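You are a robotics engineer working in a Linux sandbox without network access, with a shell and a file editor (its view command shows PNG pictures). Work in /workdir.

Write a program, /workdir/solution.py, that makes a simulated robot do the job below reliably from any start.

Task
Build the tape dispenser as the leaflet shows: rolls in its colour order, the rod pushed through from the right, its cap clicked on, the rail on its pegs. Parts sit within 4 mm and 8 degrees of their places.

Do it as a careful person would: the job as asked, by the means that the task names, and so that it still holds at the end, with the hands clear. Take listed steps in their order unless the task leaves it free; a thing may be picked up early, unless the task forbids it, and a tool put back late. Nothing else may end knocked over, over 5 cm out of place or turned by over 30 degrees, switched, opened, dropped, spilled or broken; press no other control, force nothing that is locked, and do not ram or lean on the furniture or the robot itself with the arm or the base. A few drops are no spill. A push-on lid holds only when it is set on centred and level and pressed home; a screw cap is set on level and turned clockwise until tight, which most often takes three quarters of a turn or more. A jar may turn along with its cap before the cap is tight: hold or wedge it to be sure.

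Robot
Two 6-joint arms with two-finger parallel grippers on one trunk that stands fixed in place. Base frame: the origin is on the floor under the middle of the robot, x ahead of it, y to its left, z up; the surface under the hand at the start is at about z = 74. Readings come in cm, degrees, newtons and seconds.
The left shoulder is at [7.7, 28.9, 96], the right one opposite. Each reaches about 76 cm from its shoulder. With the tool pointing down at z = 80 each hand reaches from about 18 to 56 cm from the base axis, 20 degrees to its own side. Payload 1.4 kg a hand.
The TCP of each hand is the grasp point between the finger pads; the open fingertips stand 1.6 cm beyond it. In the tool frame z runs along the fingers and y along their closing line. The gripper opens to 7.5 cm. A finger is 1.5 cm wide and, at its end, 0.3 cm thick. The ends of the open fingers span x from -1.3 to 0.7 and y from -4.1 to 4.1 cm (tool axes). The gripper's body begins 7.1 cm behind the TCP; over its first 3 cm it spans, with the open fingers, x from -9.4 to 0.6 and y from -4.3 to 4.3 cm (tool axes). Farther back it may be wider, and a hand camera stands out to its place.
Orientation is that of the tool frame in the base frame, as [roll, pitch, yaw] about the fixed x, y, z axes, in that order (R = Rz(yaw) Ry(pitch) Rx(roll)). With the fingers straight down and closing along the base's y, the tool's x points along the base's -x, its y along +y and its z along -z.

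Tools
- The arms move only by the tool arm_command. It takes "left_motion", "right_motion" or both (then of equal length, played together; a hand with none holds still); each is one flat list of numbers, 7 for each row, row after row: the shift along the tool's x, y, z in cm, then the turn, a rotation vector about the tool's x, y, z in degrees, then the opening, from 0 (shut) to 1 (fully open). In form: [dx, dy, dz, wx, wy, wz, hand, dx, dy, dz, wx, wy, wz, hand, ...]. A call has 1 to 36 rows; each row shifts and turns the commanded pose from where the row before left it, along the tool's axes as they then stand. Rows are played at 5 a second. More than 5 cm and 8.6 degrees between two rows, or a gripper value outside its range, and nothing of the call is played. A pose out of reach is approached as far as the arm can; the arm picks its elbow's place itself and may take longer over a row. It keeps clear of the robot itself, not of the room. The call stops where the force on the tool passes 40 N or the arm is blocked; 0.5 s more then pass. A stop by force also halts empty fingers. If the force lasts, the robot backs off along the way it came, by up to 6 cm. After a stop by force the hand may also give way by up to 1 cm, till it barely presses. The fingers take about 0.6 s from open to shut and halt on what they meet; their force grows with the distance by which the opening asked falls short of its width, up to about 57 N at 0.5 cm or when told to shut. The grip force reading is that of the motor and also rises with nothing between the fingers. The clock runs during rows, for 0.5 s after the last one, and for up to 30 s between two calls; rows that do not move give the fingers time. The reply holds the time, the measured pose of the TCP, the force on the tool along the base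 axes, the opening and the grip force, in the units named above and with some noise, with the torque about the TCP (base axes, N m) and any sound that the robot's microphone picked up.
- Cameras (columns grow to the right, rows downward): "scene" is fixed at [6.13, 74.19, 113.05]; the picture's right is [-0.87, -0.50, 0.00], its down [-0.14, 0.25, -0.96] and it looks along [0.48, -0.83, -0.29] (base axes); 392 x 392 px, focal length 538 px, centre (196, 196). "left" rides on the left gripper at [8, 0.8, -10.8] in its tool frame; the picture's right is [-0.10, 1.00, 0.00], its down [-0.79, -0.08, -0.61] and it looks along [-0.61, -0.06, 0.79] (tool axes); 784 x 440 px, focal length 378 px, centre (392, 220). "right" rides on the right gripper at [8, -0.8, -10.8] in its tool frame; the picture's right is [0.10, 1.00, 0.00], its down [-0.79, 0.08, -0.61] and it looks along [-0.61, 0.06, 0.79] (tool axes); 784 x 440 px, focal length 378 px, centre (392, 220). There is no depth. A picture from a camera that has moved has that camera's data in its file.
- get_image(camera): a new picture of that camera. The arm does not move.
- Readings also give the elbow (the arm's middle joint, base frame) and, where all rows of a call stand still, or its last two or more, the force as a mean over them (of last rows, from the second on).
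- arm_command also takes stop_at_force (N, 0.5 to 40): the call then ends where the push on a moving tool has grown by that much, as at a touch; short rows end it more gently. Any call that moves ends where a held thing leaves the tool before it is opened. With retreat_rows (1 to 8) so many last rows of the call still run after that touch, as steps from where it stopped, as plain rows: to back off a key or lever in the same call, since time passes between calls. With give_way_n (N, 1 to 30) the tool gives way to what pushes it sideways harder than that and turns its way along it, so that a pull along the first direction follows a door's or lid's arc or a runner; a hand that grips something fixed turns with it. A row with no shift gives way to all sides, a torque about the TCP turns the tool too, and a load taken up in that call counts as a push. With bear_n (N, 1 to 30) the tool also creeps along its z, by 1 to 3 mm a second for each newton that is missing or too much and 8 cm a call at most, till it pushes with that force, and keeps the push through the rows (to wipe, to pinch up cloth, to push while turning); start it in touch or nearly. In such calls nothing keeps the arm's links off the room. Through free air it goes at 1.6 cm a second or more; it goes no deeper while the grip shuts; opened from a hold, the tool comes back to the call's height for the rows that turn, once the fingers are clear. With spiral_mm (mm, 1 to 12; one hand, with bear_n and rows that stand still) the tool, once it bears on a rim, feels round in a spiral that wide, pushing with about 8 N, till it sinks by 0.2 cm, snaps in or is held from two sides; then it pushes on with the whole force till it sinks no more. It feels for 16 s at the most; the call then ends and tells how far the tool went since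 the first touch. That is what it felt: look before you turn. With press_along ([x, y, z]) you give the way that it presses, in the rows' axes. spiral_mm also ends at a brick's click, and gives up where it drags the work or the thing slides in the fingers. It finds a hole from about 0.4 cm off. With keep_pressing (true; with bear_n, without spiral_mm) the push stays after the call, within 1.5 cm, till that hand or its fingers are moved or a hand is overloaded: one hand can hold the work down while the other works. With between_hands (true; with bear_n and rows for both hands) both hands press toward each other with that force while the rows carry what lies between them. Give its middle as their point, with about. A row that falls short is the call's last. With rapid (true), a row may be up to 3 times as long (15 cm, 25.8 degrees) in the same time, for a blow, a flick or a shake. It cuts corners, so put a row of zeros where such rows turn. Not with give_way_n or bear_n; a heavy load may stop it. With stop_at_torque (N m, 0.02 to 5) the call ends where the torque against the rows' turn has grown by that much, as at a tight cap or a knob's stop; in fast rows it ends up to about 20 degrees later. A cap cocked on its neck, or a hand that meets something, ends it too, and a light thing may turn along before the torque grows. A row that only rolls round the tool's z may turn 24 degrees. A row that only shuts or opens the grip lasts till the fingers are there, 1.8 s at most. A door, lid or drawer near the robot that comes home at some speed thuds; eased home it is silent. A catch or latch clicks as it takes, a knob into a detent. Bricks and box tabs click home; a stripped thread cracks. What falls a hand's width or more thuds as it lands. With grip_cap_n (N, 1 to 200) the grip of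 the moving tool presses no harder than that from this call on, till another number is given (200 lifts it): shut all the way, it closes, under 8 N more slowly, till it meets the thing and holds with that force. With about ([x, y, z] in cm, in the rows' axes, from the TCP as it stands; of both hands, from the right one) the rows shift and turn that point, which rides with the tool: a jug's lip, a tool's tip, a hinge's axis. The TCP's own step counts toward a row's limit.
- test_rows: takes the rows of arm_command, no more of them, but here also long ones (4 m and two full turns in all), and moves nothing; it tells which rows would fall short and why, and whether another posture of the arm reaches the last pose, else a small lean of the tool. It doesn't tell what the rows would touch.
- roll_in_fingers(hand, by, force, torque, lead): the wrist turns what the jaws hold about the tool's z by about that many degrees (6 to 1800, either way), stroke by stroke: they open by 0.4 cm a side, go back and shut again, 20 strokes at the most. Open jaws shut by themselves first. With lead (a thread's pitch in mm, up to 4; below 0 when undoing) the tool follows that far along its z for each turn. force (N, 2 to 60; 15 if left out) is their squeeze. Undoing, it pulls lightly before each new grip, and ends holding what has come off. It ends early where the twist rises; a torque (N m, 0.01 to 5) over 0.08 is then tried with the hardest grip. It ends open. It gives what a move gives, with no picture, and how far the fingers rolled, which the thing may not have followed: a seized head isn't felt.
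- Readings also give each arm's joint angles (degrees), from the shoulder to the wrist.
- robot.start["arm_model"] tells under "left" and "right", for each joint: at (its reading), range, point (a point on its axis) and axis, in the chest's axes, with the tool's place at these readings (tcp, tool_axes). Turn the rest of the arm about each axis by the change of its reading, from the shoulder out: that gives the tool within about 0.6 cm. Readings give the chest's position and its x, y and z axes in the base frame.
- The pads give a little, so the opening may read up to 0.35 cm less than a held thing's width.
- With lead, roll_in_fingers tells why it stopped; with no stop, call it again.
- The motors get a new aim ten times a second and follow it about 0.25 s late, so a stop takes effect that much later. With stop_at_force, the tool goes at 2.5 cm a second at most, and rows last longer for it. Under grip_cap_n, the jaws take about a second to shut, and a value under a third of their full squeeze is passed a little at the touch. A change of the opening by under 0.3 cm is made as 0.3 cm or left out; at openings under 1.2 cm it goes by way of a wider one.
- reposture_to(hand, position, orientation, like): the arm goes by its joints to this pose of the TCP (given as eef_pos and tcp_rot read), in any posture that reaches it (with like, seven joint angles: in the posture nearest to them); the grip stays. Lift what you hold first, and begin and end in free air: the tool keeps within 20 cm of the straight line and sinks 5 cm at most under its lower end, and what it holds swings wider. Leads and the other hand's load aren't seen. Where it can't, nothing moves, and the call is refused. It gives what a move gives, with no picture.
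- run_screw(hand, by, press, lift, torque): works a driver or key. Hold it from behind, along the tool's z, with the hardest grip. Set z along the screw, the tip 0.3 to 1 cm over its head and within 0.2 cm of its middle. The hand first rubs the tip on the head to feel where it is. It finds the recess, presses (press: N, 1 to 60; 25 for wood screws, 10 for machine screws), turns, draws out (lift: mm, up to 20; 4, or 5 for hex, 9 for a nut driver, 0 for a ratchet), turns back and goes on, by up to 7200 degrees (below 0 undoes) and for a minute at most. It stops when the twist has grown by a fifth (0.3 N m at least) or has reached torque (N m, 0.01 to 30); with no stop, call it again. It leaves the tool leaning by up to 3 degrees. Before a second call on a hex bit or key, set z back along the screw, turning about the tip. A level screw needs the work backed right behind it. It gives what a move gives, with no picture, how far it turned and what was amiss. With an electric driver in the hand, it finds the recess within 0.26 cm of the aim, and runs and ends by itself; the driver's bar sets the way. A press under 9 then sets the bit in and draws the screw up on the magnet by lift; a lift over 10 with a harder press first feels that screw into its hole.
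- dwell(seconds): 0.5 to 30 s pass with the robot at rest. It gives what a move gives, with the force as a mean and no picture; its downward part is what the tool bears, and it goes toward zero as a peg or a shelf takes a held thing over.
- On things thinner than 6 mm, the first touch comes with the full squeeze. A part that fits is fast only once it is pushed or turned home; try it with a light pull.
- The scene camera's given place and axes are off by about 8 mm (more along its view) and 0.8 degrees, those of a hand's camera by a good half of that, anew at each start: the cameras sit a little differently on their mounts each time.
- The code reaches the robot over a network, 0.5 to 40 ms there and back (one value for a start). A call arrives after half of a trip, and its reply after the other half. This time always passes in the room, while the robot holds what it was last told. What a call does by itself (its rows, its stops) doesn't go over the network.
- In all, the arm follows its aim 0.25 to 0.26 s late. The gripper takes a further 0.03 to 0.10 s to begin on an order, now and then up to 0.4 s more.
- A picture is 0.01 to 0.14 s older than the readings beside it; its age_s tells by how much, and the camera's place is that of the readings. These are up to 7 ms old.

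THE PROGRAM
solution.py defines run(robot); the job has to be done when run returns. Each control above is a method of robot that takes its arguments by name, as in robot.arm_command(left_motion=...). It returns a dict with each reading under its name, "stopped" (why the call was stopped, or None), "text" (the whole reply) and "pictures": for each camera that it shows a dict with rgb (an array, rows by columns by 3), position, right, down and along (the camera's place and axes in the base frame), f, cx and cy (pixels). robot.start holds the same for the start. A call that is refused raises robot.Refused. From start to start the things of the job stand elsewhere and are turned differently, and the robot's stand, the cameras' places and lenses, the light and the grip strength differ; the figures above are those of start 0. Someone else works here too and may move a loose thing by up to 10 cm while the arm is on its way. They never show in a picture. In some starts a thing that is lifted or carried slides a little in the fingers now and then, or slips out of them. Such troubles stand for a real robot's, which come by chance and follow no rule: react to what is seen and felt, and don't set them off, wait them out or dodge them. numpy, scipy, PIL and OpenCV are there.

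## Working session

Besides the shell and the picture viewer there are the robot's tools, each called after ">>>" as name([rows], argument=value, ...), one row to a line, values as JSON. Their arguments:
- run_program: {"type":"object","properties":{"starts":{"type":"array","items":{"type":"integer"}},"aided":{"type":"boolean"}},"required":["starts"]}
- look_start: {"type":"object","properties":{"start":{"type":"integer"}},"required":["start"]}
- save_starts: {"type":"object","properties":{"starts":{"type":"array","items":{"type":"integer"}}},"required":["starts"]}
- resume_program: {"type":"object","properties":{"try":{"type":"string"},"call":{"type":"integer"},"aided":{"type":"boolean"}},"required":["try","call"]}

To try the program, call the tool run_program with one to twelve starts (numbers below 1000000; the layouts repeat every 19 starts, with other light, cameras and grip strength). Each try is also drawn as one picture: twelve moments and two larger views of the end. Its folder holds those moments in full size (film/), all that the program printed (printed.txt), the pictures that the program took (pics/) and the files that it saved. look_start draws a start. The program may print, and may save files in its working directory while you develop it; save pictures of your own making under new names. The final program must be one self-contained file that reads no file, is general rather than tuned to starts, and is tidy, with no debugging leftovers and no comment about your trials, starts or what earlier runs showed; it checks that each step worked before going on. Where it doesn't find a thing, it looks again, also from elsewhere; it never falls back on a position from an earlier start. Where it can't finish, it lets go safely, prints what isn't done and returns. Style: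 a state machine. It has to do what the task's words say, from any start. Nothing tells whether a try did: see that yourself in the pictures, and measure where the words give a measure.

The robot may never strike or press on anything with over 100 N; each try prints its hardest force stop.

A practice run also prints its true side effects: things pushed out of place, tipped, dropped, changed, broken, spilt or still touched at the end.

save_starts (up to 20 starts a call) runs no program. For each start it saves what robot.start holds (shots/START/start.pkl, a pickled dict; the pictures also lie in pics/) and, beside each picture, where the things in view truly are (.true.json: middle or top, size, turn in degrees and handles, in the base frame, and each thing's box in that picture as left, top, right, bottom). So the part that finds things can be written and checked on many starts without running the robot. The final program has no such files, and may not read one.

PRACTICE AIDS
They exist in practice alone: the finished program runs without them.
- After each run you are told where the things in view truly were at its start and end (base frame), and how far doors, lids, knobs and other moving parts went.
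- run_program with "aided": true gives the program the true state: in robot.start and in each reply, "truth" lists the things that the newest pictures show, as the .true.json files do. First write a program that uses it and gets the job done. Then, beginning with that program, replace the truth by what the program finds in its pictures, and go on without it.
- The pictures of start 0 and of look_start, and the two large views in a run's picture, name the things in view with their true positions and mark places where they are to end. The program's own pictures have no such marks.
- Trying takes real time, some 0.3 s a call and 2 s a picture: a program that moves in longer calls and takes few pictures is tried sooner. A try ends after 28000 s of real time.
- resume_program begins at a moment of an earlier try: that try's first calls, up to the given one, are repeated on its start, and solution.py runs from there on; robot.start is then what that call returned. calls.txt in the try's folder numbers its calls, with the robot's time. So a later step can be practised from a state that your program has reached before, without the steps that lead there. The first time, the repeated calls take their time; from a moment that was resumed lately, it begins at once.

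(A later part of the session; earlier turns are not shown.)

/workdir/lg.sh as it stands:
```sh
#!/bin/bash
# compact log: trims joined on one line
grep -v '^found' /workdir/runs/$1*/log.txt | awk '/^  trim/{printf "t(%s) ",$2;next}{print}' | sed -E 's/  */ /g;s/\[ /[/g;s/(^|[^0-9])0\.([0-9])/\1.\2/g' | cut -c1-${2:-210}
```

```bash
cd /workdir && cat src/j_job.py
```

```text
# ---------------------------------------------------------------- the job

# Stations of the left hand, mirrored for the right: distance from the robot, place along the board, yaw and pitch.
BEARINGS = ((26, 26, 0, -5), (27, 34, 0, -5), (27, 18, 10, 0), (32, 38, 0, 0), (30, 42, -20, 0))
SURVEY = ((25, 8, -15, 0), (33, 18, -90, 0), (37, 33, -15, -10), (32, 42, -90, -5), (26, 28, 0, -5))
SEARCH = ((22, 14, -40, -20), (36, 8, 0, -10), (36, 24, -30, -10), (24, 36, 20, -15))
ROD_SHOWN = shift(0, -21, 2) @ ROD_SEAT
SITE_YAW = -5   # spares the right wrist while it holds the rod far out


class Job(Hands):
    """One method for each state."""

    def __init__(self, robot):
        super().__init__(robot)
        self.robot, self.start, self.order = robot, robot.start, None
        self.based = self.homed = self.clicked = self.checked = False
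        self.drag, self.faults = 0.0, []
        self.head_grasp = Grasp(0, self.right, pinch((0, -10, -0.4), 90, 40, -12), 2.4, 4.0)
        self.cap_grasp = Grasp(0, self.left, pinch((0, 0.3, -0.4), -90, 45), 2.4, 4.0)

    def get_bearings(self):
        """Ties both hand cameras to the board."""
        for arm in self.arms:
            arm.find_mount(View(self.start["pictures"][arm.hand]))
        self.lookouts = []
        for arm in self.arms:
            for x, y, yaw, pitch in BEARINGS:
                pose = shift(x, y * arm.side, 99) @ tool_axes(yaw * arm.side, pitch)
                arm.swing(arm.kin.inverse(pose), opening=0 if arm.mount is not None else OPEN)
                view = self.look(arm)
                if view.fixed:
                    self.lookouts.append(view)
                    break
            else:
                raise Trouble("the %s camera does not find the board" % arm.hand)
        return "survey"

    def roaming(self):
        """The arms that hold nothing that is built in, or too long to be swung about."""
        return [arm for arm in self.arms if not arm.load or arm.load.seat is None and arm.load is not self.rod]

    def survey(self):
        """Looks over the whole board with the free hands and finds every part."""
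        views, self.lookouts = self.lookouts, []
        for arm in self.roaming():
            self.park(arm)
        for stations, least, margin in ((SURVEY, 0.6, 0), (SEARCH, 0.5, 10)):
            for arm in self.roaming():
                for x, y, yaw, pitch in stations:
                    point = shift(self.spot(x, 0)[0, 3], y * arm.side, 24 if arm.load else 20)
                    with contextlib.suppress(Trouble):
                        posture = self.nearest(arm, point @ tool_axes(yaw * arm.side, pitch))
                        self.travel(arm, posture, None if arm.load else 0)
                        views += [view for view in [self.look(arm)] if view.fixed]
                self.park(arm)
            self.check_parts(views)
            self.search(views, least, margin)
            if not self.lost():
                break
        else:
            raise Trouble("the %s is not to be seen" % self.lost()[0].name)
        self.racks = self.racks or [(Solid(part.rack), flat(*part.pose[:2, 3], yaw_of(part.pose)))
                                    for part in self.parts if part.rack is not None]

    def read_leaflet(self):
        """Reads the colour order from the leaflet behind the board."""
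        stations = (self.right, -14, 30), (self.right, -20, 26), (self.left, -6, 30), (self.left, 10, 34)
        for arm, y, distance in stations:
            self.watch(arm, (24, y, 6), 0, 35, distance, shift())
            self.order = leaflet_order(self.look(arm))
            self.park(arm)
            if self.order:
                return
        raise Trouble("the leaflet cannot be read")

    def check_parts(self, views):
        """Forgets every loose part that is not where it was, or where it was last meant to sit."""
        for part in self.parts:
            loose = part.seat is None or part is self.cap and not self.clicked
            if loose and all(arm.load is not part for arm in self.arms):
                try:
                    if part.seat is None and part.place is not None and self.base.pose is not None:
                        self.check_seat(part, part.place, views)
                    elif part.pose is not None:
                        self.relocate(part, views)
                except Trouble:
                    part.pose = part.seat = part.place = None
                    self.set_base(self.base.pose)

    def site_cost(self, pose):
        """How ill a place suits the work on the base."""
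        x, y, _ = apply(inverse(self.left.cal.robot), pose[:3, 3])
        block = BASE.at(pose)[:1]
        room = clearance(block, self.bodies([self.base, self.rail]), 2.5)
        blocked = clearance(block, RAIL.at(self.rail.pose)) < 2.5
        awkward = ((x - 32) / 4) ** 2 + ((y - 2.5) / 2.5) ** 2 + ((yaw_of(pose) - SITE_YAW) / 3) ** 2
        return awkward + (2.5 - room) ** 3 + 1.5 * blocked

    def place_base(self):
        """Brings the base square before the robot with its pegs in front; tells whether it is there."""
        sites = [self.spot(x, y, SITE_YAW) for x in range(28, 40) for y in range(0, 9)]
        costs = [self.site_cost(site) for site in sites]
        site = sites[np.argmin(costs)]
        good = self.site_cost(self.base.pose) < min(costs) + 1.2
        block = BASE.at(self.base.pose if good else site)[:1]
        note("site", site[:3, 3], min(costs), self.site_cost(self.base.pose))  #dev
        if clearance(block, RAIL.at(self.rail.pose)) < (1.8 if good else 2.5):
            spots = self.free_spots(self.rail, range(22, 46, 2), range(-30, 40, 4), (0, 180), 3.5)
            goals = [(np.dot(apart(pose, self.rail.pose), (0.03, 0.003)) + 0.1 * max(pose[0, 3] - site[0, 3], 0), pose)
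                     for pose in spots if clearance(block, RAIL.at(pose), 4) >= 3.5]
            self.convey(self.rail, self.handles(self.rail), sorted(goals, key=first)[:30], 30)
        elif not good:
            self.convey(self.base, self.handles(self.base), [(0, site)], 200)
        else:
            self.based = True

    def set_divider(self):
        """Stands the nearest divider in the rightmost free slot."""
        slot = min(y for y in SLOTS if not any(d.seat is not None and abs(d.seat[1, 3] - y) < 1 for d in self.dividers))
        part = min((d for d in self.dividers if d.seat is None), key=lambda d: d.pose[1, 3])
        seat = shift(AXIS_X, slot, AXIS_Z)
        over = shift(z=3.1) @ seat
        grasps = [Grasp(abs(pitch - 20) / 30, self.left, pinch((0, 0, 0.5), -90, pitch), 5.6, 7.0)
                  for pitch in (5, 20)]
        grasps += [Grasp(9, self.left, pinch((0, 0.2, 1), -90, 52), 5.6, 7.2)]   # for one that lies flat
        grasp = self.choose(part, grasps, [self.base.pose @ seat])
        arm = grasp.arm
        self.take(part, grasp, 30, 2.5)
        self.travel(arm, arm.joints(self.base.pose @ shift(z=0.5) @ over @ grasp.tool))
        for aside in (shift(y=y) for y in (0, 0, 0.15, -0.15, 0.28, -0.28)):
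            self.poise(arm, lambda: self.base.pose @ aside @ over, box((-2.8, 2.8), (0,), (-3.7, 0)), (0.1, 0.08, 0.3))
            if self.guide(arm, [shift(z=-0.15) @ aside @ seat], 2.5)[2] < 0.7:
                break
            self.guide(arm, [aside @ over], 3)
        else:
            raise Trouble("the divider does not go into its slot")
        self.let_go(arm, 5)
        self.check_seat(part, seat, [self.look(arm)])

    def set_roll(self):
        """Opens the gap between two loose dividers with a corner of the next roll, and lowers it into its cradle."""
        part, y = next((roll, y) for colour, y in zip(self.order[::-1], CRADLES[::-1]) for roll in self.rolls
                       if roll.name.startswith(colour) and roll.seat is None)

        def cornered(aside, height, tilt):
            return shift(AXIS_X, y + aside, TOP + height) @ spin(X, tilt) @ shift(0, 1.25, 2.2)

        over, low = cornered(-0.45, 0.7, 20), cornered(-1.25, -3.3, 0)
        grasps = [Grasp(abs(pitch - 8) / 30, self.right, pinch((0, 0, 1.35), 0, pitch), 2.5, 4.2)
                  for pitch in (-5, 8, 20, 35)]
        grasp = self.choose(part, grasps, [self.base.pose @ over, self.base.pose @ low])
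        arm = grasp.arm
        self.take(part, grasp, 15, 2.5)
        self.travel(arm, arm.joints(self.base.pose @ shift(z=0.7) @ over @ grasp.tool))
        for push in (2.1, 2.4, 2.7):
            self.poise(arm, lambda: self.base.pose @ over, [(0, -1.25, -2.2)], (0.25, 0.15, 0.25))
            opening = [cornered(-0.45, -0.55, 20), cornered(0.2 - push, -0.55, 20),
                       cornered(-push, -0.55, 0), cornered(-push, -1.3, 0)]
            if self.guide(arm, opening, 2.5)[2] < 0.6 and self.guide(arm, [cornered(-1.25, -2, 0), low], 2.5)[2] < 0.6:
                break
            arm.line(shift(z=TOP + 3.5 - (arm.pose @ arm.hold)[2, 3]) @ arm.pose)
        else:
            raise Trouble("the %s does not go between its dividers" % part.name)
        self.let_go(arm, 3)
        self.check_seat(part, shift(AXIS_X, y, ROLL_Z), [self.look(arm)])

    def row(self):
        """The built-in dividers from right to left."""
        return sorted(self.dividers, key=lambda part: part.place[1, 3])

    def take_rod(self):
        """The left hand holds the rod while the right changes from a grasp that reaches it to one that threads it."""
        if self.left.load is not self.rod:
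            grasps = [Grasp((20 - pitch + roll) / 40, self.right, pinch((0, -9.8, -0.5), 90, pitch, roll), 2.4, 4.0)
                      for pitch in (0, 10, 20) for roll in (0, 10)]
            grasp = self.choose(self.rod, grasps, [self.base.pose @ ROD_SHOWN])
            self.take(self.rod, grasp, 200, 3)
            self.travel(self.right, self.right.joints(self.base.pose @ ROD_SHOWN @ grasp.tool))
            self.sight_load(self.right, [self.look(self.right)])
            self.rod.spread = CARRIED
            self.seize(self.rod, Grasp(0, self.left, pinch((0, 7.5, -0.9), -90, 25), 1.0, 3.5), 200)
        if self.right.load:
            self.let_go(self.right, 3)
        self.seize(self.rod, self.head_grasp, 200)
        self.let_go(self.left, 3)

    def aim_rod(self):
        """Lines the rod up with the holes and feels its tip into the first."""
        arm, divider, before = self.right, self.row()[0], shift(y=-20.6) @ ROD_SEAT
        self.travel(arm, arm.joints(self.base.pose @ shift(0, -1, 0.5) @ before @ inverse(arm.hold)))
        for height in (0, 0.18, -0.18):
            self.watch(self.left, (AXIS_X, -10, AXIS_Z), -10, 20, 22)
            self.poise(arm, lambda: self.base.pose @ shift(divider.seat[0, 3] - AXIS_X, 0, height) @ before,
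                       [(0, 10.7, 0), (0, -9.7, 0)], [(0.12, 0.4, 0.12), (0.3, 0.4, 0.3)], 1.5 * Y, self.left)
            tru(self, "poised")  #dev
            if self.drive_rod(-18.5, divider, 4, height=height).short < 0.45:
                break
            self.guide(arm, [before], 3)
            self.let_go(self.left, 2.8)
        else:
            raise Trouble("the rod misses the first hole")
        self.rod.seat, self.rod.place, self.rod.spread = inverse(self.base.pose) @ self.rod.pose, ROD_SEAT, THREADED

    def steady(self, part):
        """Pinches a built-in divider by its top, which stands it upright."""
        arm = self.left
        grasp = Grasp(0, arm, pinch((0, 0, 2.5), 0, 10), 0.5, 3.0)
        if arm.load is not part:
            if arm.load:
                self.let_go(arm, 2.8)
            self.travel(arm, arm.joints(self.base.pose @ shift(z=2.8) @ part.place @ grasp.tool), grasp.opening)
            self.track_base([self.look(arm)])
            upright = self.base.pose @ part.place
            lean = (apply(part.pose, 4.5 * Z) - apply(upright, 4.5 * Z))[:2]
            self.close_on(part, grasp, upright @ grasp.tool, shift(*lean, 2.8), 200)
            tru(self, "steady")  #dev

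    def bear(self, arm, seat, sign=1):
        """A push, or pull, along the rod by the hand that holds its head or its cap."""
        middle = apply(arm.hold, (0, -9.7 if arm.load is self.rod else 0, 0))
        return Push(arm, self.base.pose @ seat @ inverse(arm.hold), middle, -sign * arm.side * self.base.pose[:3, 1])

    def sight_hands(self):
        """Looks where the base and the held parts have got to."""
        self.track_base([self.look(arm, free=not arm.load) for arm in self.arms])
        for arm in self.arms:
            if arm.load:
                self.check_grip(arm)
        tru(self, "relaxed")  #dev
        note("rod at", difference(self.base.pose @ ROD_SEAT, self.rod.pose) * [1, 1, 1, 57, 57, 57])  #dev

    def drive_rod(self, depth, divider, most, known=0.0, height=-0.05):
        """Moves the rod to so far beyond its seat while the left hand bears down on a divider, and so on the base."""
        self.steady(divider)
        sign = np.sign(depth - self.rod_depth())
        down = self.base.pose[:3, :3] @ unit(np.array([0, -0.3 * sign, -1]))
        weight = Weight(self.left, self.left.pose, self.left.hold[:3, 3], down)
        press = Press(self.bear(self.right, shift(z=height) @ ROD_SEAT, sign), weight, 4)
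        press.close(sign * depth, 1.5, most, known)
        self.sight_hands()
        return press

    def rod_depth(self):
        return (inverse(self.base.pose @ ROD_SEAT) @ self.rod.pose)[1, 3]

    def holes_passed(self):
        return int((SLOTS < ROD_SEAT[1, 3] + self.rod_depth() + 9.8).sum())

    def push_rod(self):
        """Pushes the rod through one more hole. It sits tight, and would lever a loose divider out of its slot."""
        self.hold_end(self.rod)
        passed, row = self.holes_passed(), self.row()
        depth, most = SLOTS[-1 - passed] + 1.7 - 10.7 - ROD_SEAT[1, 3], self.drag + 6 if passed else 26
        for divider in (row[max(passed - 1, 0)], row[passed]):
            press = self.drive_rod(depth, divider, most, self.drag)
            if self.holes_passed() > passed:
                self.drag = self.drag if passed else press.force
                return
            if passed:
                self.drive_rod(depth - 2.8, divider, most)
        raise Trouble("the rod does not go through a hole")

    def home_rod(self):
        """Pushes the rod a little too far, since drawing it back rights the divider that it has dragged over."""
        self.hold_end(self.rod)
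        for divider, extra in zip(self.row()[4:], (2, 5)):
            self.drive_rod(0.55, divider, self.drag + extra, self.drag)
            if self.rod_depth() > -0.15:
                break
        else:
            raise Trouble("the rod does not go home")
        for _ in range(2):
            if self.rod_depth() > 0.12:
                self.right.line(shift(*-(0.1 + self.rod_depth()) * self.base.pose[:3, 1]) @ self.right.pose, free=False)
                self.sight_hands()
        self.let_go(self.right, 3)
        self.let_go(self.left, 3)
        self.homed = True

    def headroom(self, arm, seat):
        """How far short of its seat the load must stop for the fingers to stay off the outer dividers."""
        outer = [body for y in SLOTS[[0, -1]] for body in DIVIDER.at(shift(AXIS_X, y, AXIS_Z))]
        return next(short for short in np.arange(0, 8, 0.1) if short > 7.8 or clearance(
            finger_solids(shift(y=arm.side * short) @ seat @ inverse(arm.hold), arm.width), outer, 0.1) >= 0.1)

    def hold_end(self, part):
        """Takes the built-in rod by its head, or its cap, with the hand leaning away from the dividers."""
        grasp = self.head_grasp if part is self.rod else self.cap_grasp
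        arm = grasp.arm
        if arm.load is part and self.headroom(arm, part.place) < 0.45:
            return
        if arm.load:
            self.let_go(arm, 3)
        self.seize(part, grasp, 200 if part is self.rod else 50)

    def rod_end(self):
        """The pose of the cap when it is home on the rod, as the rod lies in the last hole."""
        x, _, z = self.row()[-1].seat[:3, 3]
        return shift(x, CAP_SEAT[1, 3] + self.rod_depth(), z)

    def set_cap(self):
        """Slides the cap onto the rod's tip."""
        grasps = [Grasp(abs(36 - pitch) / 20, self.left, pinch((0, 0.35, pitch / 100 - 0.5), -90, pitch), 2.4, 4.0)
                  for pitch in (32, 36)]
        grasp = self.choose(self.cap, grasps, [self.base.pose @ CAP_SEAT])
        arm, before = grasp.arm, shift(y=2.4)
        self.hold_end(self.rod)
        self.take(self.cap, grasp, 50, 3)
        self.travel(arm, arm.joints(self.base.pose @ shift(0, 2.5, 0.5) @ before @ self.rod_end() @ grasp.tool))
        for aside in (shift(x, 0, z) for x, z in ((0, 0.1), (0, 0.35), (0, -0.2), (0.3, 0.1), (-0.3, 0.1))):
            self.poise(arm, lambda: self.base.pose @ before @ aside @ self.rod_end(), [(0, -1.1, 0)],
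                       (0.08, 0.3, 0.08), -1.5 * Y)
            tru(self, "poised")  #dev
            depth = -max(self.headroom(arm, CAP_SEAT) - 0.5 - self.rod_depth(), 0.2)
            if self.press_cap(aside @ self.rod_end(), depth, 10).short < 0.7:
                break
            self.guide(arm, [before @ self.rod_end()], 3)
        else:
            raise Trouble("the cap does not slide onto the rod")
        self.cap.seat, self.cap.place, self.cap.spread = inverse(self.base.pose) @ self.cap.pose, CAP_SEAT, CAPPED

    def press_cap(self, seat, depth, most):
        press = Press(self.bear(self.left, seat), self.bear(self.right, shift(y=self.rod_depth()) @ ROD_SEAT))
        press.close(depth, 1.4, most)
        self.clicked = press.snapped
        self.sight_hands()
        return press

    def click_cap(self):
        """Presses cap and head toward each other till the cap is heard to click."""
        self.hold_end(self.rod)
        self.hold_end(self.cap)
        self.press_cap(self.rod_end(), 1.5, 32)
        if not self.clicked:
            raise Trouble("the cap does not click")

    def set_rail(self):
        """Lowers the rail onto its pegs, watched from the side by the other hand."""
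        grasps = [Grasp(pitch / 30, arm, pinch((0, -y * arm.side, 0.55), -90 * arm.side, pitch), 1.4, 3.0)
                  for arm in self.arms for pitch, y in ((5, 0.5), (15, 1.25))]
        grasp = self.choose(self.rail, grasps, [self.base.pose @ RAIL_SEAT])
        arm, watcher, over = grasp.arm, self.other(grasp.arm), shift(z=1.9) @ RAIL_SEAT
        self.take(self.rail, grasp, 40, 2.5)
        self.travel(arm, arm.joints(self.base.pose @ shift(-1.5, 0, 1) @ over @ grasp.tool))
        self.watch(watcher, (PEG_X, PEG_Y * watcher.side, 4), -55 * watcher.side, 35, 25)
        holes = box((0,), (-PEG_Y, PEG_Y), (-1.3,))
        for aside in (shift(x, y) for x, y in ((0, 0), (0, 0), (0, 0.12), (0, -0.12), (0.12, 0), (-0.12, 0))):
            self.poise(arm, lambda: self.base.pose @ aside @ over, holes, (0.08, 0.08, 0.25), watcher=watcher)
            tru(self, "poised")  #dev
            if self.guide(arm, [shift(z=0.1) @ aside @ RAIL_SEAT], 2)[2] < 0.8:
                break
            self.guide(arm, [aside @ over], 3)
        else:
            raise Trouble("the rail misses its pegs")
        tru(self, "down")  #dev
        push = Push(arm, self.base.pose @ RAIL_SEAT @ inverse(arm.hold), arm.hold[:3, 3], -Z)
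        for most in (4, 10, 18):
            Press(push).close(0.5, 2, most)
            if push.depth > -0.35:
                break
        else:
            self.guide(arm, [over], 3)
            raise Trouble("the rail does not go down on its pegs")
        self.let_go(arm, 4, 2.0)
        self.check_seat(self.rail, RAIL_SEAT, [self.look(arm), self.look(watcher)])
        self.checked = False

    def misplaced(self, arm):
        """Measures from above all that is built in, and tells which parts are not seen to sit in their places."""
        self.watch(arm, (-0.3, 0, AXIS_Z), 0, 5, 25)
        views, parts = [self.look(arm)], set()
        self.track_base(views)
        tru(self, "inspect")  #dev
        for part in self.parts:
            if part.seat is not None:
                fit = self.fit_seat(part, views)
                far, angle = apart(self.base.pose @ part.place, fit.pose)
                note("final", part.name, difference(self.base.pose @ part.place, fit.pose) * [1, 1, 1, 57, 57, 57], fit.support, fit.count)  #dev
                if fit.support > 0.5 and part in self.rolls:
                    self.book(part, fit.pose)
                if fit.support < 0.5 or far > 0.4 or angle > 8:
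                    parts.add(part)
        return parts

    def askew(self, divider):
        """Whether a divider leans, or has let a roll stray toward it."""
        gap = min(abs(roll.seat[1, 3] - divider.place[1, 3]) for roll in self.rolls)
        return apart(divider.seat, divider.place)[1] > 2.5 or gap < PITCH / 2 - 0.3

    def inspect(self):
        """Stands leaning dividers upright, which centres the rolls too; what one camera doubts, the other looks at."""
        for arm in self.arms:
            if arm.load:
                self.let_go(arm, 4)
        self.park(self.right)
        untouched, doubtful = self.row(), self.misplaced(self.left)
        while any(map(self.askew, untouched)):
            divider = next(filter(self.askew, untouched))
            untouched.remove(divider)
            self.steady(divider)
            self.let_go(self.left, 2.8)
            doubtful = self.misplaced(self.left)
        self.park(self.left)
        if doubtful:
            doubtful &= self.misplaced(self.right)
            self.park(self.right)
        self.faults = ["the %s is not seen to sit in its place" % part.name for part in self.parts if part in doubtful]
        self.checked = True

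    def lift_clear(self, arm):
        if self.height(arm, arm.q) < 10:
            arm.line(shift(z=10.5 - self.height(arm, arm.q)) @ arm.pose)

    def recover(self):
        """Frees the hands of what is lost or built in, but for a rod that needs support, and lifts them clear."""
        for arm in self.arms:
            if arm.load and not self.holds(arm):
                if arm.load.seat is None and self.other(arm).load is not arm.load:
                    arm.load.pose = None
                arm.load = None
                arm.grip(arm.grasp.opening)
        for arm in self.arms:
            if arm.load and arm.load.seat is not None and (arm.load is not self.rod or self.homed):
                self.let_go(arm, 4)
        if self.left.load and self.left.load is self.right.load:
            self.let_go(self.left, 4)
        for arm in self.roaming():
            self.lift_clear(arm)
        return "survey"

    def give_up(self):
        """Sets down what the hands still carry, and lifts them clear."""
        for arm in self.arms:
            try:
                if arm.load and arm.load.seat is None:
                    self.put_down(arm)
            except (Trouble, self.robot.Refused) as trouble:
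                print("put_down: %s" % trouble)
            try:
                if arm.load:
                    self.let_go(arm, 4)
                self.lift_clear(arm)
            except (Trouble, self.robot.Refused) as trouble:
                print("lift_clear: %s" % trouble)

    def next_state(self):
        if not self.order:
            return "read_leaflet"
        if not self.based:
            return "place_base"
        for state, parts in (("set_divider", self.dividers), ("set_roll", self.rolls)):
            if any(part.seat is None for part in parts):
                return state
        if self.rod.seat is None:
            ready = self.right.load is self.rod and self.right.grasp is self.head_grasp and not self.left.load
            return "aim_rod" if ready else "take_rod"
        if not self.homed:
            return "push_rod" if self.holes_passed() < 5 else "home_rod"
        if self.cap.seat is None:
            return "set_cap"
        if not self.clicked:
            return "click_cap"
        if not self.checked:
            return "inspect"
        return "set_rail" if self.rail.seat is None else None

    def undone(self):
        steps = ["the %s is not built in" % part.name for part in self.parts[1:] if part.seat is None]
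        steps += ["the rod is not home"] * (not self.homed) + ["the cap is not clicked on"] * (not self.clicked)
        return list(dict.fromkeys(steps + self.faults))

    def run(self, state="get_bearings"):
        """Goes from state to state till all is done, or till one stage has taken too many tries."""
        tries = collections.Counter()
        while state:
            checkpoint(self, state)  #dev
            stage = sum(part.seat is not None for part in self.parts)
            tries[stage] += 1
            if tries[stage] > 32 or tries[stage, "troubles"] > 6:
                self.give_up()
                break
            try:
                state = getattr(self, state)() or self.next_state()
            except (Trouble, self.robot.Refused) as trouble:
                note("TROUBLE", state, trouble)  #dev
                print("%s: %s" % (state, trouble))
                tries[stage, "troubles"] += 1
                state = "recover" if state != "get_bearings" else state
        print("Not done: %s." % "; ".join(self.undone()) if self.undone() else "The dispenser is built.")


def run(robot):
    Job(robot).run()
```

```bash
cd /workdir && cat src/i_hands.py
```

```text
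# ---------------------------------------------------------------- handling parts

Grasp = collections.namedtuple("Grasp", "cost arm tool width opening")


def pinch(point, yaw, pitch, roll=0.0):
    """The tool's pose with the middle between its fingertips at a point."""
    return shift(*point) @ spin(Y, -roll) @ tool_axes(yaw, pitch) @ shift(z=-1.6)


def first(option):
    return option[0]


class Hands(Scene):
    """Taking, carrying and setting down."""

    def effort(self, grasp, pose):
        """How awkward it is to hold a part at this pose, and a little over it."""
        tool = pose @ grasp.tool
        postures = [grasp.arm.joints(shift(z=z) @ tool) for z in (0, 4) if tool[2, 2] < -0.5]
        return sum(map(grasp.arm.strain, postures)) if postures and all(q is not None for q in postures) else np.inf

    def fits_round(self, grasp, pose):
        """Whether the open hand has room round a part that lies at this pose."""
        q = grasp.arm.joints(pose @ grasp.tool)
        return self.room(grasp.arm, q, grasp.opening, alone=True, enough=0.5) > 0.03

    def approaches(self, grasp, poses):
        """Those of the poses at which a hand can take a part like that, with their cost, the easiest first."""
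        options = sorted(((self.effort(grasp, pose) + 4 * (1 - pose[2, 2]), pose) for pose in poses), key=first)
        return ((cost, pose) for cost, pose in options if cost < np.inf and self.fits_round(grasp, pose))

    def choose(self, part, grasps, goals):
        """The easiest grasp that serves where the part lies and at all the goals; failing one, it is laid down anew."""
        for arm in self.arms:
            if arm.load is part:
                return arm.grasp
        grasps = [grasp._replace(cost=grasp.cost + sum(self.effort(grasp, goal) for goal in goals)) for grasp in grasps]
        grasps = [grasp for grasp in grasps if grasp.cost < np.inf]
        for _ in range(3 if grasps else 0):
            options = [(cost + grasp.cost, pose, grasp)
                       for grasp in grasps for cost, pose in self.approaches(grasp, part.alike())]
            if options:
                _, part.pose, grasp = min(options, key=first)
                note("chose", part.name, grasp.arm.hand, _, grasp.cost)  #dev
                return grasp
            spots = itertools.islice(self.handy_spots(part, grasps), 200 if part.round else 30)
            self.convey(part, self.handles(part), list(spots), 15)
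        raise Trouble("no hand can take the %s as it lies" % part.name)

    def handy_spots(self, part, grasps):
        """Free spots, with their cost and the best first, at and round which one of the grasps can take the part."""
        spots = self.spots(part, range(27, 50, 2), range(-27, 40, 3), range(0, 360, 15))
        costs = [min(self.effort(grasp, spot) for grasp in grasps) + 0.02 * apart(spot, part.pose)[0] for spot in spots]
        for cost, spot in sorted(zip(costs, spots), key=first):
            about = [shift(*way) @ spot for way in box((-0.5, 0.5), (-0.5, 0.5), (0,))]
            if cost < np.inf and self.is_free(part, spot, 1.5) and all(
                    any(any(self.approaches(grasp, [pose])) for grasp in grasps) for pose in about):
                yield cost, spot

    def handles(self, part):
        """All the grasps by which a loose part can be moved about or tipped over."""
        def either_way(cost, point, yaw, pitches, width, opening):
            return [Grasp(cost + abs(pitch) / 60, arm, pinch(point, yaw + turned, pitch), width, opening)
                    for arm in self.arms for turned in (0, 180) for pitch in pitches]

        if part is self.base:
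            across = [grasp for y in CRADLES[1:4]
                      for grasp in either_way(abs(y) / 3, (AXIS_X, y, DECK + 0.45), 90, (0, 20, 35), 4.94, 6.6)]
            return across + either_way(1.5, (-0.4, 0, DECK + 0.45), 0, (0, 20, 35), 2.5, 3.0)
        if part is self.rail:
            return either_way(0, (0, 0, 0), 90, (-10, 10, 30), 1.4, 3.2)
        if part is self.rod:
            return either_way(0, (0, -3, -0.6), 90, (0, 20), 1.0, 3.0)
        if part is self.cap:
            return (either_way(0, (0, 0, -0.4), 90, (10,), 2.4, 4.0)
                    + either_way(0, (0, 0, 0), 90, (-40, 50, 90), 2.4, 4.0))
        if part in self.rolls:
            return (either_way(0, (0, 0, 1.35), 0, (0, 20, 40), 2.5, 4.2)
                    + either_way(0, (0, 0, 0), 90, (-40, 50, 90), 4.4, 6.2))
        return [grasp._replace(tool=spin(X, -90) @ grasp.tool) for pitch in (0, -15, 15)
                for grasp in either_way(0, (0, 0, abs(pitch) / 100 - 0.13), 90, (pitch,), 5.6, 7.2)]

    def slid(self, part, fit, views):
        """Whether a long part fits better farther along its length, which its sides do not tell."""
        rivals = (self.fit(part, fit.pose @ shift(y=steps * PITCH), ALONG, views) for steps in (-3, -2, -1, 1, 2, 3))
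        long = part in (self.base, self.rod, self.rail) and self.lies(part)
        rivals = list(rivals) if long else []  #dev
        if long: note("slid", fit.evidence, *[rival.evidence for rival in rivals])  #dev
        return long and any(rival.evidence > fit.evidence + 10 for rival in rivals)

    def lies(self, part):
        return part.seat is None and all(arm.load is not part for arm in self.arms)

    def relocate(self, part, views, leeway=2.0):
        """Corrects the pose of a part that is within some leeway of where it was thought to be."""
        if part.seat is not None:
            self.track_base(views)
        fit = self.fit(part, part.pose, part.spread, views)
        note("relocate", part.name, difference(part.pose, fit.pose) * [1, 1, 1, 57, 57, 57], fit.support, fit.count)  #dev
        if fit.support < 0.5 and fit.count < 25:   # hidden, or all but
            return
        if fit.support < 0.5 or apart(part.pose, fit.pose)[0] > leeway or self.slid(part, fit, views):
            raise Trouble("the %s is not where it was" % part.name)
        if part is self.base:
            self.set_base(fit.pose)
        self.book(part, fit.pose)

    def track_base(self, views):
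        """Follows the base and the lean of its dividers, as far as these pictures show them."""
        def fit_all(spread):
            base = self.fit(self.base, self.base.pose, spread, views)
            return [base] + [self.fit_seat(part, views, base.pose if base.sure else None) for part in dividers]

        def evidence(fits):
            return sum(fit.evidence for fit in fits)

        dividers = [part for part in self.dividers if part.seat is not None]
        fits = fit_all(STILL)
        if fits[0].support < 0.75:
            moved = fit_all(self.base.spread)
            if moved[0].sure and evidence(moved) > evidence(fits) + 10:
                fits = moved
        note("track", difference(self.base.pose, fits[0].pose)[[0, 1, 5]] * [1, 1, 57], fits[0].support, fits[0].count)  #dev
        LOG[-1] += " " + " ".join("%.1f/%.2f" % (np.degrees(rotvec(f.pose[:3, :3])[0]), f.support) for f in fits[1:])  #dev
        if evidence(fits) < 0:
            raise Trouble("the base is not where it was")
        if fits[0].sure:
            self.set_base(fits[0].pose)
        for part, fit in zip(dividers, fits[1:]):
            if fit.sure:
                self.book(part, fit.pose)

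    def seize(self, part, grasp, force):
        """Closes a hand on a part, from above and after a last look at it."""
        arm = grasp.arm
        top = max(highest(part.shape.at(part.pose)), 1.5)
        rise = shift(z=top + 1.5 - lowest(finger_solids(part.pose @ grasp.tool, 0)))
        for _ in range(3):
            self.travel(arm, arm.joints(rise @ part.pose @ grasp.tool), grasp.opening)
            self.relocate(part, [self.look(arm)], 0.7 if self.lies(part) else 2.5)
            if apart(arm.pose, rise @ part.pose @ grasp.tool)[0] < 2:
                break
        return self.close_on(part, grasp, part.pose @ grasp.tool, rise, force)

    def close_on(self, part, grasp, tool, rise, force):
        arm = grasp.arm
        arm.arrive(rise @ tool)
        arm.line(tool, free=False)
        note("at grasp", difference(tool, arm.pose) * [1, 1, 1, 57, 57, 57])  #dev
        if arm.pose[2, 3] - tool[2, 3] > 0.45 or apart(tool, arm.pose)[0] > (0.5 if part.seat is None else 0.8):
            arm.line(rise @ tool)
            raise Trouble("the fingers did not get round the %s" % part.name)
        miss = difference(np.eye(4), inverse(tool) @ arm.pose) * [1, 0, 1, 0, 1, 0]
        arm.grip(0, force)
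        arm.load, arm.hold, arm.grasp = part, inverse(grasp.tool @ nudge(np.eye(4), miss)), grasp
        note("gripped", arm.width, arm.reply[arm.hand + '_grip_force'], difference(tool, arm.pose) * [1, 1, 1, 57, 57, 57])  #dev
        self.check_grip(arm)
        arm.lag.doubt(0.5)
        return tool

    def take(self, part, grasp, force, lift):
        arm = grasp.arm
        if arm.load is part:
            return
        if not self.other(arm).load:
            self.park(self.other(arm))
        tool = self.seize(part, grasp, force)
        arm.origin = part.pose
        arm.reach(shift(z=lift) @ tool, 0.5)
        note("lifted", arm.width, difference(shift(z=lift) @ tool, arm.pose) * [1, 1, 1, 57, 57, 57], arm.reply[arm.hand + "_wrist_force"])  #dev
        self.check_grip(arm)

    def holds(self, arm):
        return -0.55 < arm.width - arm.grasp.width < 0.35

    def check_grip(self, arm):
        self.book(arm.load, arm.pose @ arm.hold)
        if not self.holds(arm):
            raise Trouble("the %s is not in the fingers" % arm.load.name)

    def let_go(self, arm, rise, opening=None):
        """Opens the fingers a little and draws the hand up."""
        self.book(arm.load, arm.pose @ arm.hold)
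        arm.relax()
        arm.grip(opening or arm.grasp.opening)
        arm.lag.doubt(0.5)
        arm.load = None
        arm.line(shift(z=rise) @ arm.pose)

    def sight_load(self, arm, views):
        """Corrects how the load sits in the fingers."""
        axes = arm.hold[:3, :3].T ** 2
        spread = np.r_[axes @ (0.35, 0.12, 0.35), axes @ (2, 5, 2)]
        fit = self.fit(arm.load, arm.pose @ arm.hold, spread, views, inverse(arm.hold)[:3, 3])
        note("hold", difference(arm.pose @ arm.hold, fit.pose) * [1, 1, 1, 57, 57, 57], fit.support, fit.count)  #dev
        if fit.support < 0.5:
            raise Trouble("the %s does not show in the fingers" % arm.load.name)
        arm.hold, arm.load.pose = inverse(arm.pose) @ fit.pose, fit.pose

    def poise(self, arm, goal, points, tolerance, way=-1.5 * Z, watcher=None):
        """Brings the load by eye to a pose, asked for anew after each look, until these points of it are right.

        Later corrections go only half the way, so that the hand does not chase the scatter of its looks.
        """
        def miss(aim):
            return np.abs((apply(inverse(aim) @ arm.pose @ arm.hold, points) - points) / tolerance).max()

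        for attempt in range(8):
            self.check_grip(arm)
            views = [self.look(arm)] + ([self.look(watcher)] if watcher else [])
            self.sight_load(arm, views)
            self.track_base(views)
            note("poise", (apply(inverse(goal()) @ arm.pose @ arm.hold, points) - points).ravel())  #dev
            if attempt and miss(goal()) < 1.1 + 0.07 * attempt ** 2:
                return
            aim = nudge(goal(), difference(goal(), arm.load.pose) * (0.5 if attempt > 1 else 0))
            for _ in range(6):
                arm.arrive(aim @ inverse(arm.hold), way)
                note("  trim", miss(aim), 0)  #dev
                if miss(aim) < 0.9:
                    break
        raise Trouble("the %s cannot be held steady over its place" % arm.load.name)

    def guide(self, arm, seats, speed):
        """Leads the load through poses on the base, and tells by how much it misses the last."""
        poses = [arm.pose] + [self.base.pose @ seat @ inverse(arm.hold) for seat in seats]
        steps = [step for a, b in zip(poses, poses[1:]) for step in between(a, b, speed)]
        arm.follow(arm.through(poses[:1] + steps), free=False)
        miss = difference(self.base.pose @ seats[-1], arm.pose @ arm.hold)
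        note("guided", miss * [1, 1, 1, 57, 57, 57])  #dev
        return miss[:3]

    def fit_seat(self, part, views, base=None):
        """How a part sits near its place on the base."""
        expected = (self.base.pose if base is None else base) @ part.place
        if part in self.dividers:
            return self.fit(part, expected, LEAN, views, HINGE)
        return self.fit(part, expected, CRADLED if part in self.rolls else SEATED, views)

    def check_seat(self, part, place, views):
        """Looks whether a part sits in its place on the base, and books it as built in."""
        part.place = place
        self.track_base(views)
        fit = self.fit_seat(part, views)
        far, angle = apart(self.base.pose @ place, fit.pose)
        note("seated", part.name, difference(self.base.pose @ place, fit.pose) * [1, 1, 1, 57, 57, 57], fit.support, fit.count)  #dev
        if fit.support < 0.5 or far > (0.6 if part in self.rolls else 0.45) or angle > 8:
            raise Trouble("the %s does not sit in its place" % part.name)
        part.pose, part.seat = fit.pose, inverse(self.base.pose) @ fit.pose

    def carriage(self, part, grasp, start, goal):
        """The lowest clear way of a part to a goal on the mat, as a list of its poses."""
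        arm, way, up = grasp.arm, goal[:3, 3] - start[:3, 3], start[:3, :3] @ goal[2, :3]
        tilt = unit(cross(up, Z)) * np.arccos(min(up[2], 1))
        short = wrap(yaw_of(goal @ inverse(frame(turn(tilt)) @ start)))
        for height, angle in itertools.product((2.2, 3.2, 4.8, 6.4, 9.2), (short, short - np.copysign(360, short))):
            count = int(max(np.linalg.norm(way) / 1.2, (abs(angle) + np.degrees(np.linalg.norm(tilt))) / 4)) + 4
            poses = [frame(turn(np.radians(s * angle) * Z) @ turn(s * tilt) @ start[:3, :3],
                           start[:3, 3] + s * way + height * Z) for s in np.linspace(0, 1, count)]
            path = [arm.joints(pose @ grasp.tool) for pose in poses]
            if all(q is not None for q in path) and np.abs(np.diff(path, axis=0)).max() < 15 and all(
                    self.room(arm, q, grasp.width, (part, inverse(grasp.tool)), True, 1.4) > 1.3 for q in path[::2]):
                return poses
        return None

    def spots(self, part, xs, ys, yaws, rest=None):
        """Poses in which a part lies on the mat; what can roll stays away from the rim."""
        rest = frame((part.laid[0] if rest is None else rest)[:3, :3])
        rest[2, 3] = -lowest(part.shape.at(rest))
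        poses = [self.spot(x, y, yaw) @ rest for x, y, yaw in itertools.product(xs, ys, yaws)]
        bounds = BOARD + 0.5 - 4 * part.round
        return [pose for pose in poses if (np.abs(apply(pose, part.shape.points)[:, :2]) < bounds).all()]

    def is_free(self, part, pose, gap):
        return clearance(part.shape.at(pose)[:2], self.bodies([part]) + [(LEAFLET, self.leaflet)], gap) >= gap

    def free_spots(self, part, xs, ys, yaws, gap, rest=None):
        return [pose for pose in self.spots(part, xs, ys, yaws, rest) if self.is_free(part, pose, gap)]

    def put_down(self, arm):
        """Puts the load back where it was taken from, or else on a free spot."""
        part, grasp = arm.load, arm.grasp._replace(tool=inverse(arm.hold))
        spots = self.free_spots(part, range(26, 46, 4), range(-32, 33, 8), (yaw_of(part.pose),), 2)
        for pose in [arm.origin] * (arm.origin is not None) + spots:
            reached = self.effort(grasp, pose) < np.inf
            if reached and (pose is arm.origin or self.fits_round(grasp, shift(z=0.2) @ pose)):
                with contextlib.suppress(Trouble):
                    self.travel(arm, arm.joints(shift(z=4) @ pose @ grasp.tool))
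                    arm.arrive(shift(z=2) @ pose @ grasp.tool)
                    arm.line(pose @ grasp.tool, free=False)
                    return
        arm.line(shift(z=-self.height(arm, arm.q)) @ arm.pose, free=False, stop_at_force=20)

    def convey(self, part, grasps, goals, force):
        """Carries a part to the cheapest (cost, pose) goal, or to a stop from where another grasp gets there."""
        def stops():
            onward, lie = np.min([costs for costs, _ in ends], axis=0), min(itertools.chain(*starts), key=first)[1]
            xs = range(31 if part.round else 28, 46, 3)
            for pose in self.free_spots(part, xs, range(-30, 32, 4), range(0, 360, 30), 1.2, lie):
                there = efforts(pose)
                cramped = part.round and 6 - clearance(part.shape.at(pose), self.bodies([part]), 6)
                yield there + (there + onward).min() + 0.03 * apart(pose, goals[0][1])[0] + cramped, pose

        def efforts(pose):
            return np.array([grasp.cost / 2 + self.effort(grasp, pose) for grasp in grasps])

        starts = [list(self.approaches(grasp, part.alike())) for grasp in grasps]
        ends = [(cost + efforts(pose), pose) for cost, pose in goals]
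        for targets in (ends, stops()) if goals and any(starts) else ():
            options = [(before + cost + grasp.cost / 2 + part.round * apart(start, goal)[1] / 30, grasp, start, goal)
                       for costs, goal in targets for cost, grasp, ways in zip(costs, grasps, starts) if cost < np.inf
                       for before, start in ways]
            roomy = (option for option in sorted(options, key=first)[:800] if self.fits_round(option[1], option[3]))
            for _, grasp, start, goal in itertools.islice(roomy, 25):
                poses = self.carriage(part, grasp, start, goal)
                if poses:
                    note("convey", part.name, grasp.arm.hand, _, grasp.cost, grasp.width, goal[:3, 3], yaw_of(goal), poses[0][2, 3])  #dev
                    part.pose = start
                    return self.carry(part, grasp, poses, goal, force)
        raise Trouble("there is no way to carry the %s" % part.name)

    def carry(self, part, grasp, poses, goal, force):
        """Carries a part in short stretches, so as to feel in time what it meets; then it is put back."""
        arm, unloaded = grasp.arm, grasp.arm.lag.at(0)
        try:
            self.take(part, grasp, force, poses[0][2, 3] - part.pose[2, 3])
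            path = arm.through([pose @ grasp.tool for pose in poses])
            for stretch in np.array_split(path, len(path) // 7 + 1):
                arm.follow(stretch)
                self.check_grip(arm)
            arm.reach(poses[-1] @ grasp.tool, 0.4)
        except Trouble:
            if arm.load and self.holds(arm):
                self.put_down(arm)
                self.let_go(arm, 4)
            raise
        arm.line(goal @ grasp.tool, free=False)
        arm.lag.bias = unloaded
        note("down", difference(goal @ grasp.tool, arm.pose) * [1, 1, 1, 57, 57, 57])  #dev
        self.let_go(arm, 4)
        _, _, part.spread = min(part.rests[::-1], key=lambda rest: np.linalg.norm(np.abs(rest[0][2]) - np.abs(goal[2])))
        part.pose = goal
        self.relocate(part, [self.look(arm)])
```

```bash
cd /workdir && ./lg.sh 082_start115 170 | awk '/== set_roll/{n++} n>=5' | head -80
```

```text
== set_roll call 240 t 486.90
chose pink roll right .35 .21
look 60 right True [.04 .05 -0. ] 493.40
relocate pink roll [-.03 -.01 .05 -.01 0. -.03] 1.00 85
at grasp [.02 -.03 .02 -.12 .11 .06]
gripped 2.47 16.90 [.08 -.04 -.04 -.03 -.17 -.05]
lifted 2.47 [.09 -.05 .07 -.09 -.52 -.01] [.7, .5, -2.4]
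STOP stopped in row 28 (right hand): the held thing left the tool; the commanded pose is now the measured one time: 508.4
left_eef_pos: [27.47, 35.86, 96.35]
left_tcp_rot: [178.8, .5, 150.8]
left_wrist_force: [.3, .1, .5]
left_ft_torque: [.0, .01, .04]
left_gripper_width: 7.03
left_grip_force: .1
left
TROUBLE set_roll the right arm was stopped on its way: stopped in row 28 (right hand): the held thing left the tool; the commanded pose is now the measured one
== recover call 247 t 508.40
== survey call 248 t 509.50
look 61 left True [-.16 -.05 -.09] 520.30
look 62 left True [-.13 -.05 .03] 524.90
look 63 left True [-.02 -.1 .08] 529.40
look 64 left True [.07 .05 .04] 534.00
look 65 left True [.01 -.01 .01] 539.30
look 66 right True [-.06 -0. -.01] 545.60
look 67 right True [-.04 -.01 .03] 550.20
look 68 right True [.05 .04 .02] 554.90
look 69 right True [-0. -.01 -.07] 559.60
look 70 right True [.04 -.04 -.03] 565.00
relocate base [.04 .01 0. 0. 0. .01] .91 1423
slid 580.50 -247.50 -176.00 165.00 91.00 -68.00 -168.50
relocate rod [-.02 0. .01 .01 0. .05] .95 795
slid 361.50 -147.00 -93.50 13.50 -4.50 -91.00 -238.00
relocate cap [-0. -.01 .01 0. 0. -.39] .97 413
relocate rail [-0. 0. 0. 0. 0. .01] .91 683
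slid 282.50 -40.50 27.50 106.50 126.00 60.00 -41.50
look 71 left True [-.21 .03 -.14] 574.30
look 72 left True [-.09 -.06 0. ] 577.50
look 73 left True [-.08 -.09 .01] 580.00
look 74 left True [-0. .02 0. ] 583.60
look 75 right True [-.06 -.01 -.05] 590.30
look 76 right True [-.01 .07 .01] 593.40
look 77 right True [.01 .04 0. ] 596.10
look 78 right True [.06 -.01 -.09] 599.70
relocate base [-.01 -0. 0. 0. 0. -.01] .92 2775
slid 1168.50 -452.00 -260.00 313.00 81.00 -146.50 -371.50
relocate rod [-.01 -0. .01 .01 -0. .04] .95 1380
slid 617.00 -162.00 -50.00 93.00 63.50 -138.00 -374.00
relocate cap [0. -0. -0. 0. 0. .27] .93 654
relocate rail [0. -0. 0. 0. 0. .01] .92 1286
slid 535.00 -71.00 85.50 225.00 243.50 81.50 -76.00
== set_roll call 289 t 603.40
convey pink roll left 8.90 .67 4.40 [-4.58 18.04 2.2 ] -.00 9.71
look 79 left False [-0. .02 0. ] 623.70
relocate pink roll [-.78 .21 -.1 .65 -.18 -.03] .64 146
TROUBLE set_roll the pink roll is not where it was
== recover call 291 t 623.70
== survey call 292 t 626.30
look 80 left True [-.12 -.01 -.11] 635.70
look 81 left True [-.1 -.06 .02] 640.30
look 82 left True [-.01 -.11 .09] 644.80
look 83 left True [.07 .05 .04] 649.30
look 84 left True [.04 .01 .01] 654.70
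look 85 right True [-.07 .02 -.01] 661.00
look 86 right True [-.06 -.01 .06] 665.50
look 87 right True [.03 .03 .03] 670.30
look 88 right True [-.01 -.01 -.08] 675.00
look 89 right True [.06 -.01 -.01] 680.30
relocate base [.01 0. 0. 0. 0. .03] .92 1461
slid 610.50 -224.50 -127.50 101.00 150.00 -56.00 -175.00
relocate pink roll [-0. 0. 0. -.14 -.19 .01] .70 818
relocate rod [.01 -0. 0. .01 0. -.06] .94 789
slid 343.50 -157.00 -88.00 12.50 19.50 -75.50 -226.50
relocate cap [-0. .01 -0. 0. 0. -.13] .96 434
relocate rail [-0. -.01 0. 0. 0. -.01] .92 674
slid 286.00 -51.50 27.00 108.50 128.50 58.00 -36.50
== set_roll call 315 t 683.00
convey pink roll left 8.91 .67 4.40 [-4.6 18.05 2.2 ] -.00 9.71
look 90 left False [.04 .01 .01] 700.50
relocate pink roll [-.73 .32 -.08 .7 -.36 -.04] .66 146
TROUBLE set_roll the pink roll is not where it was
```

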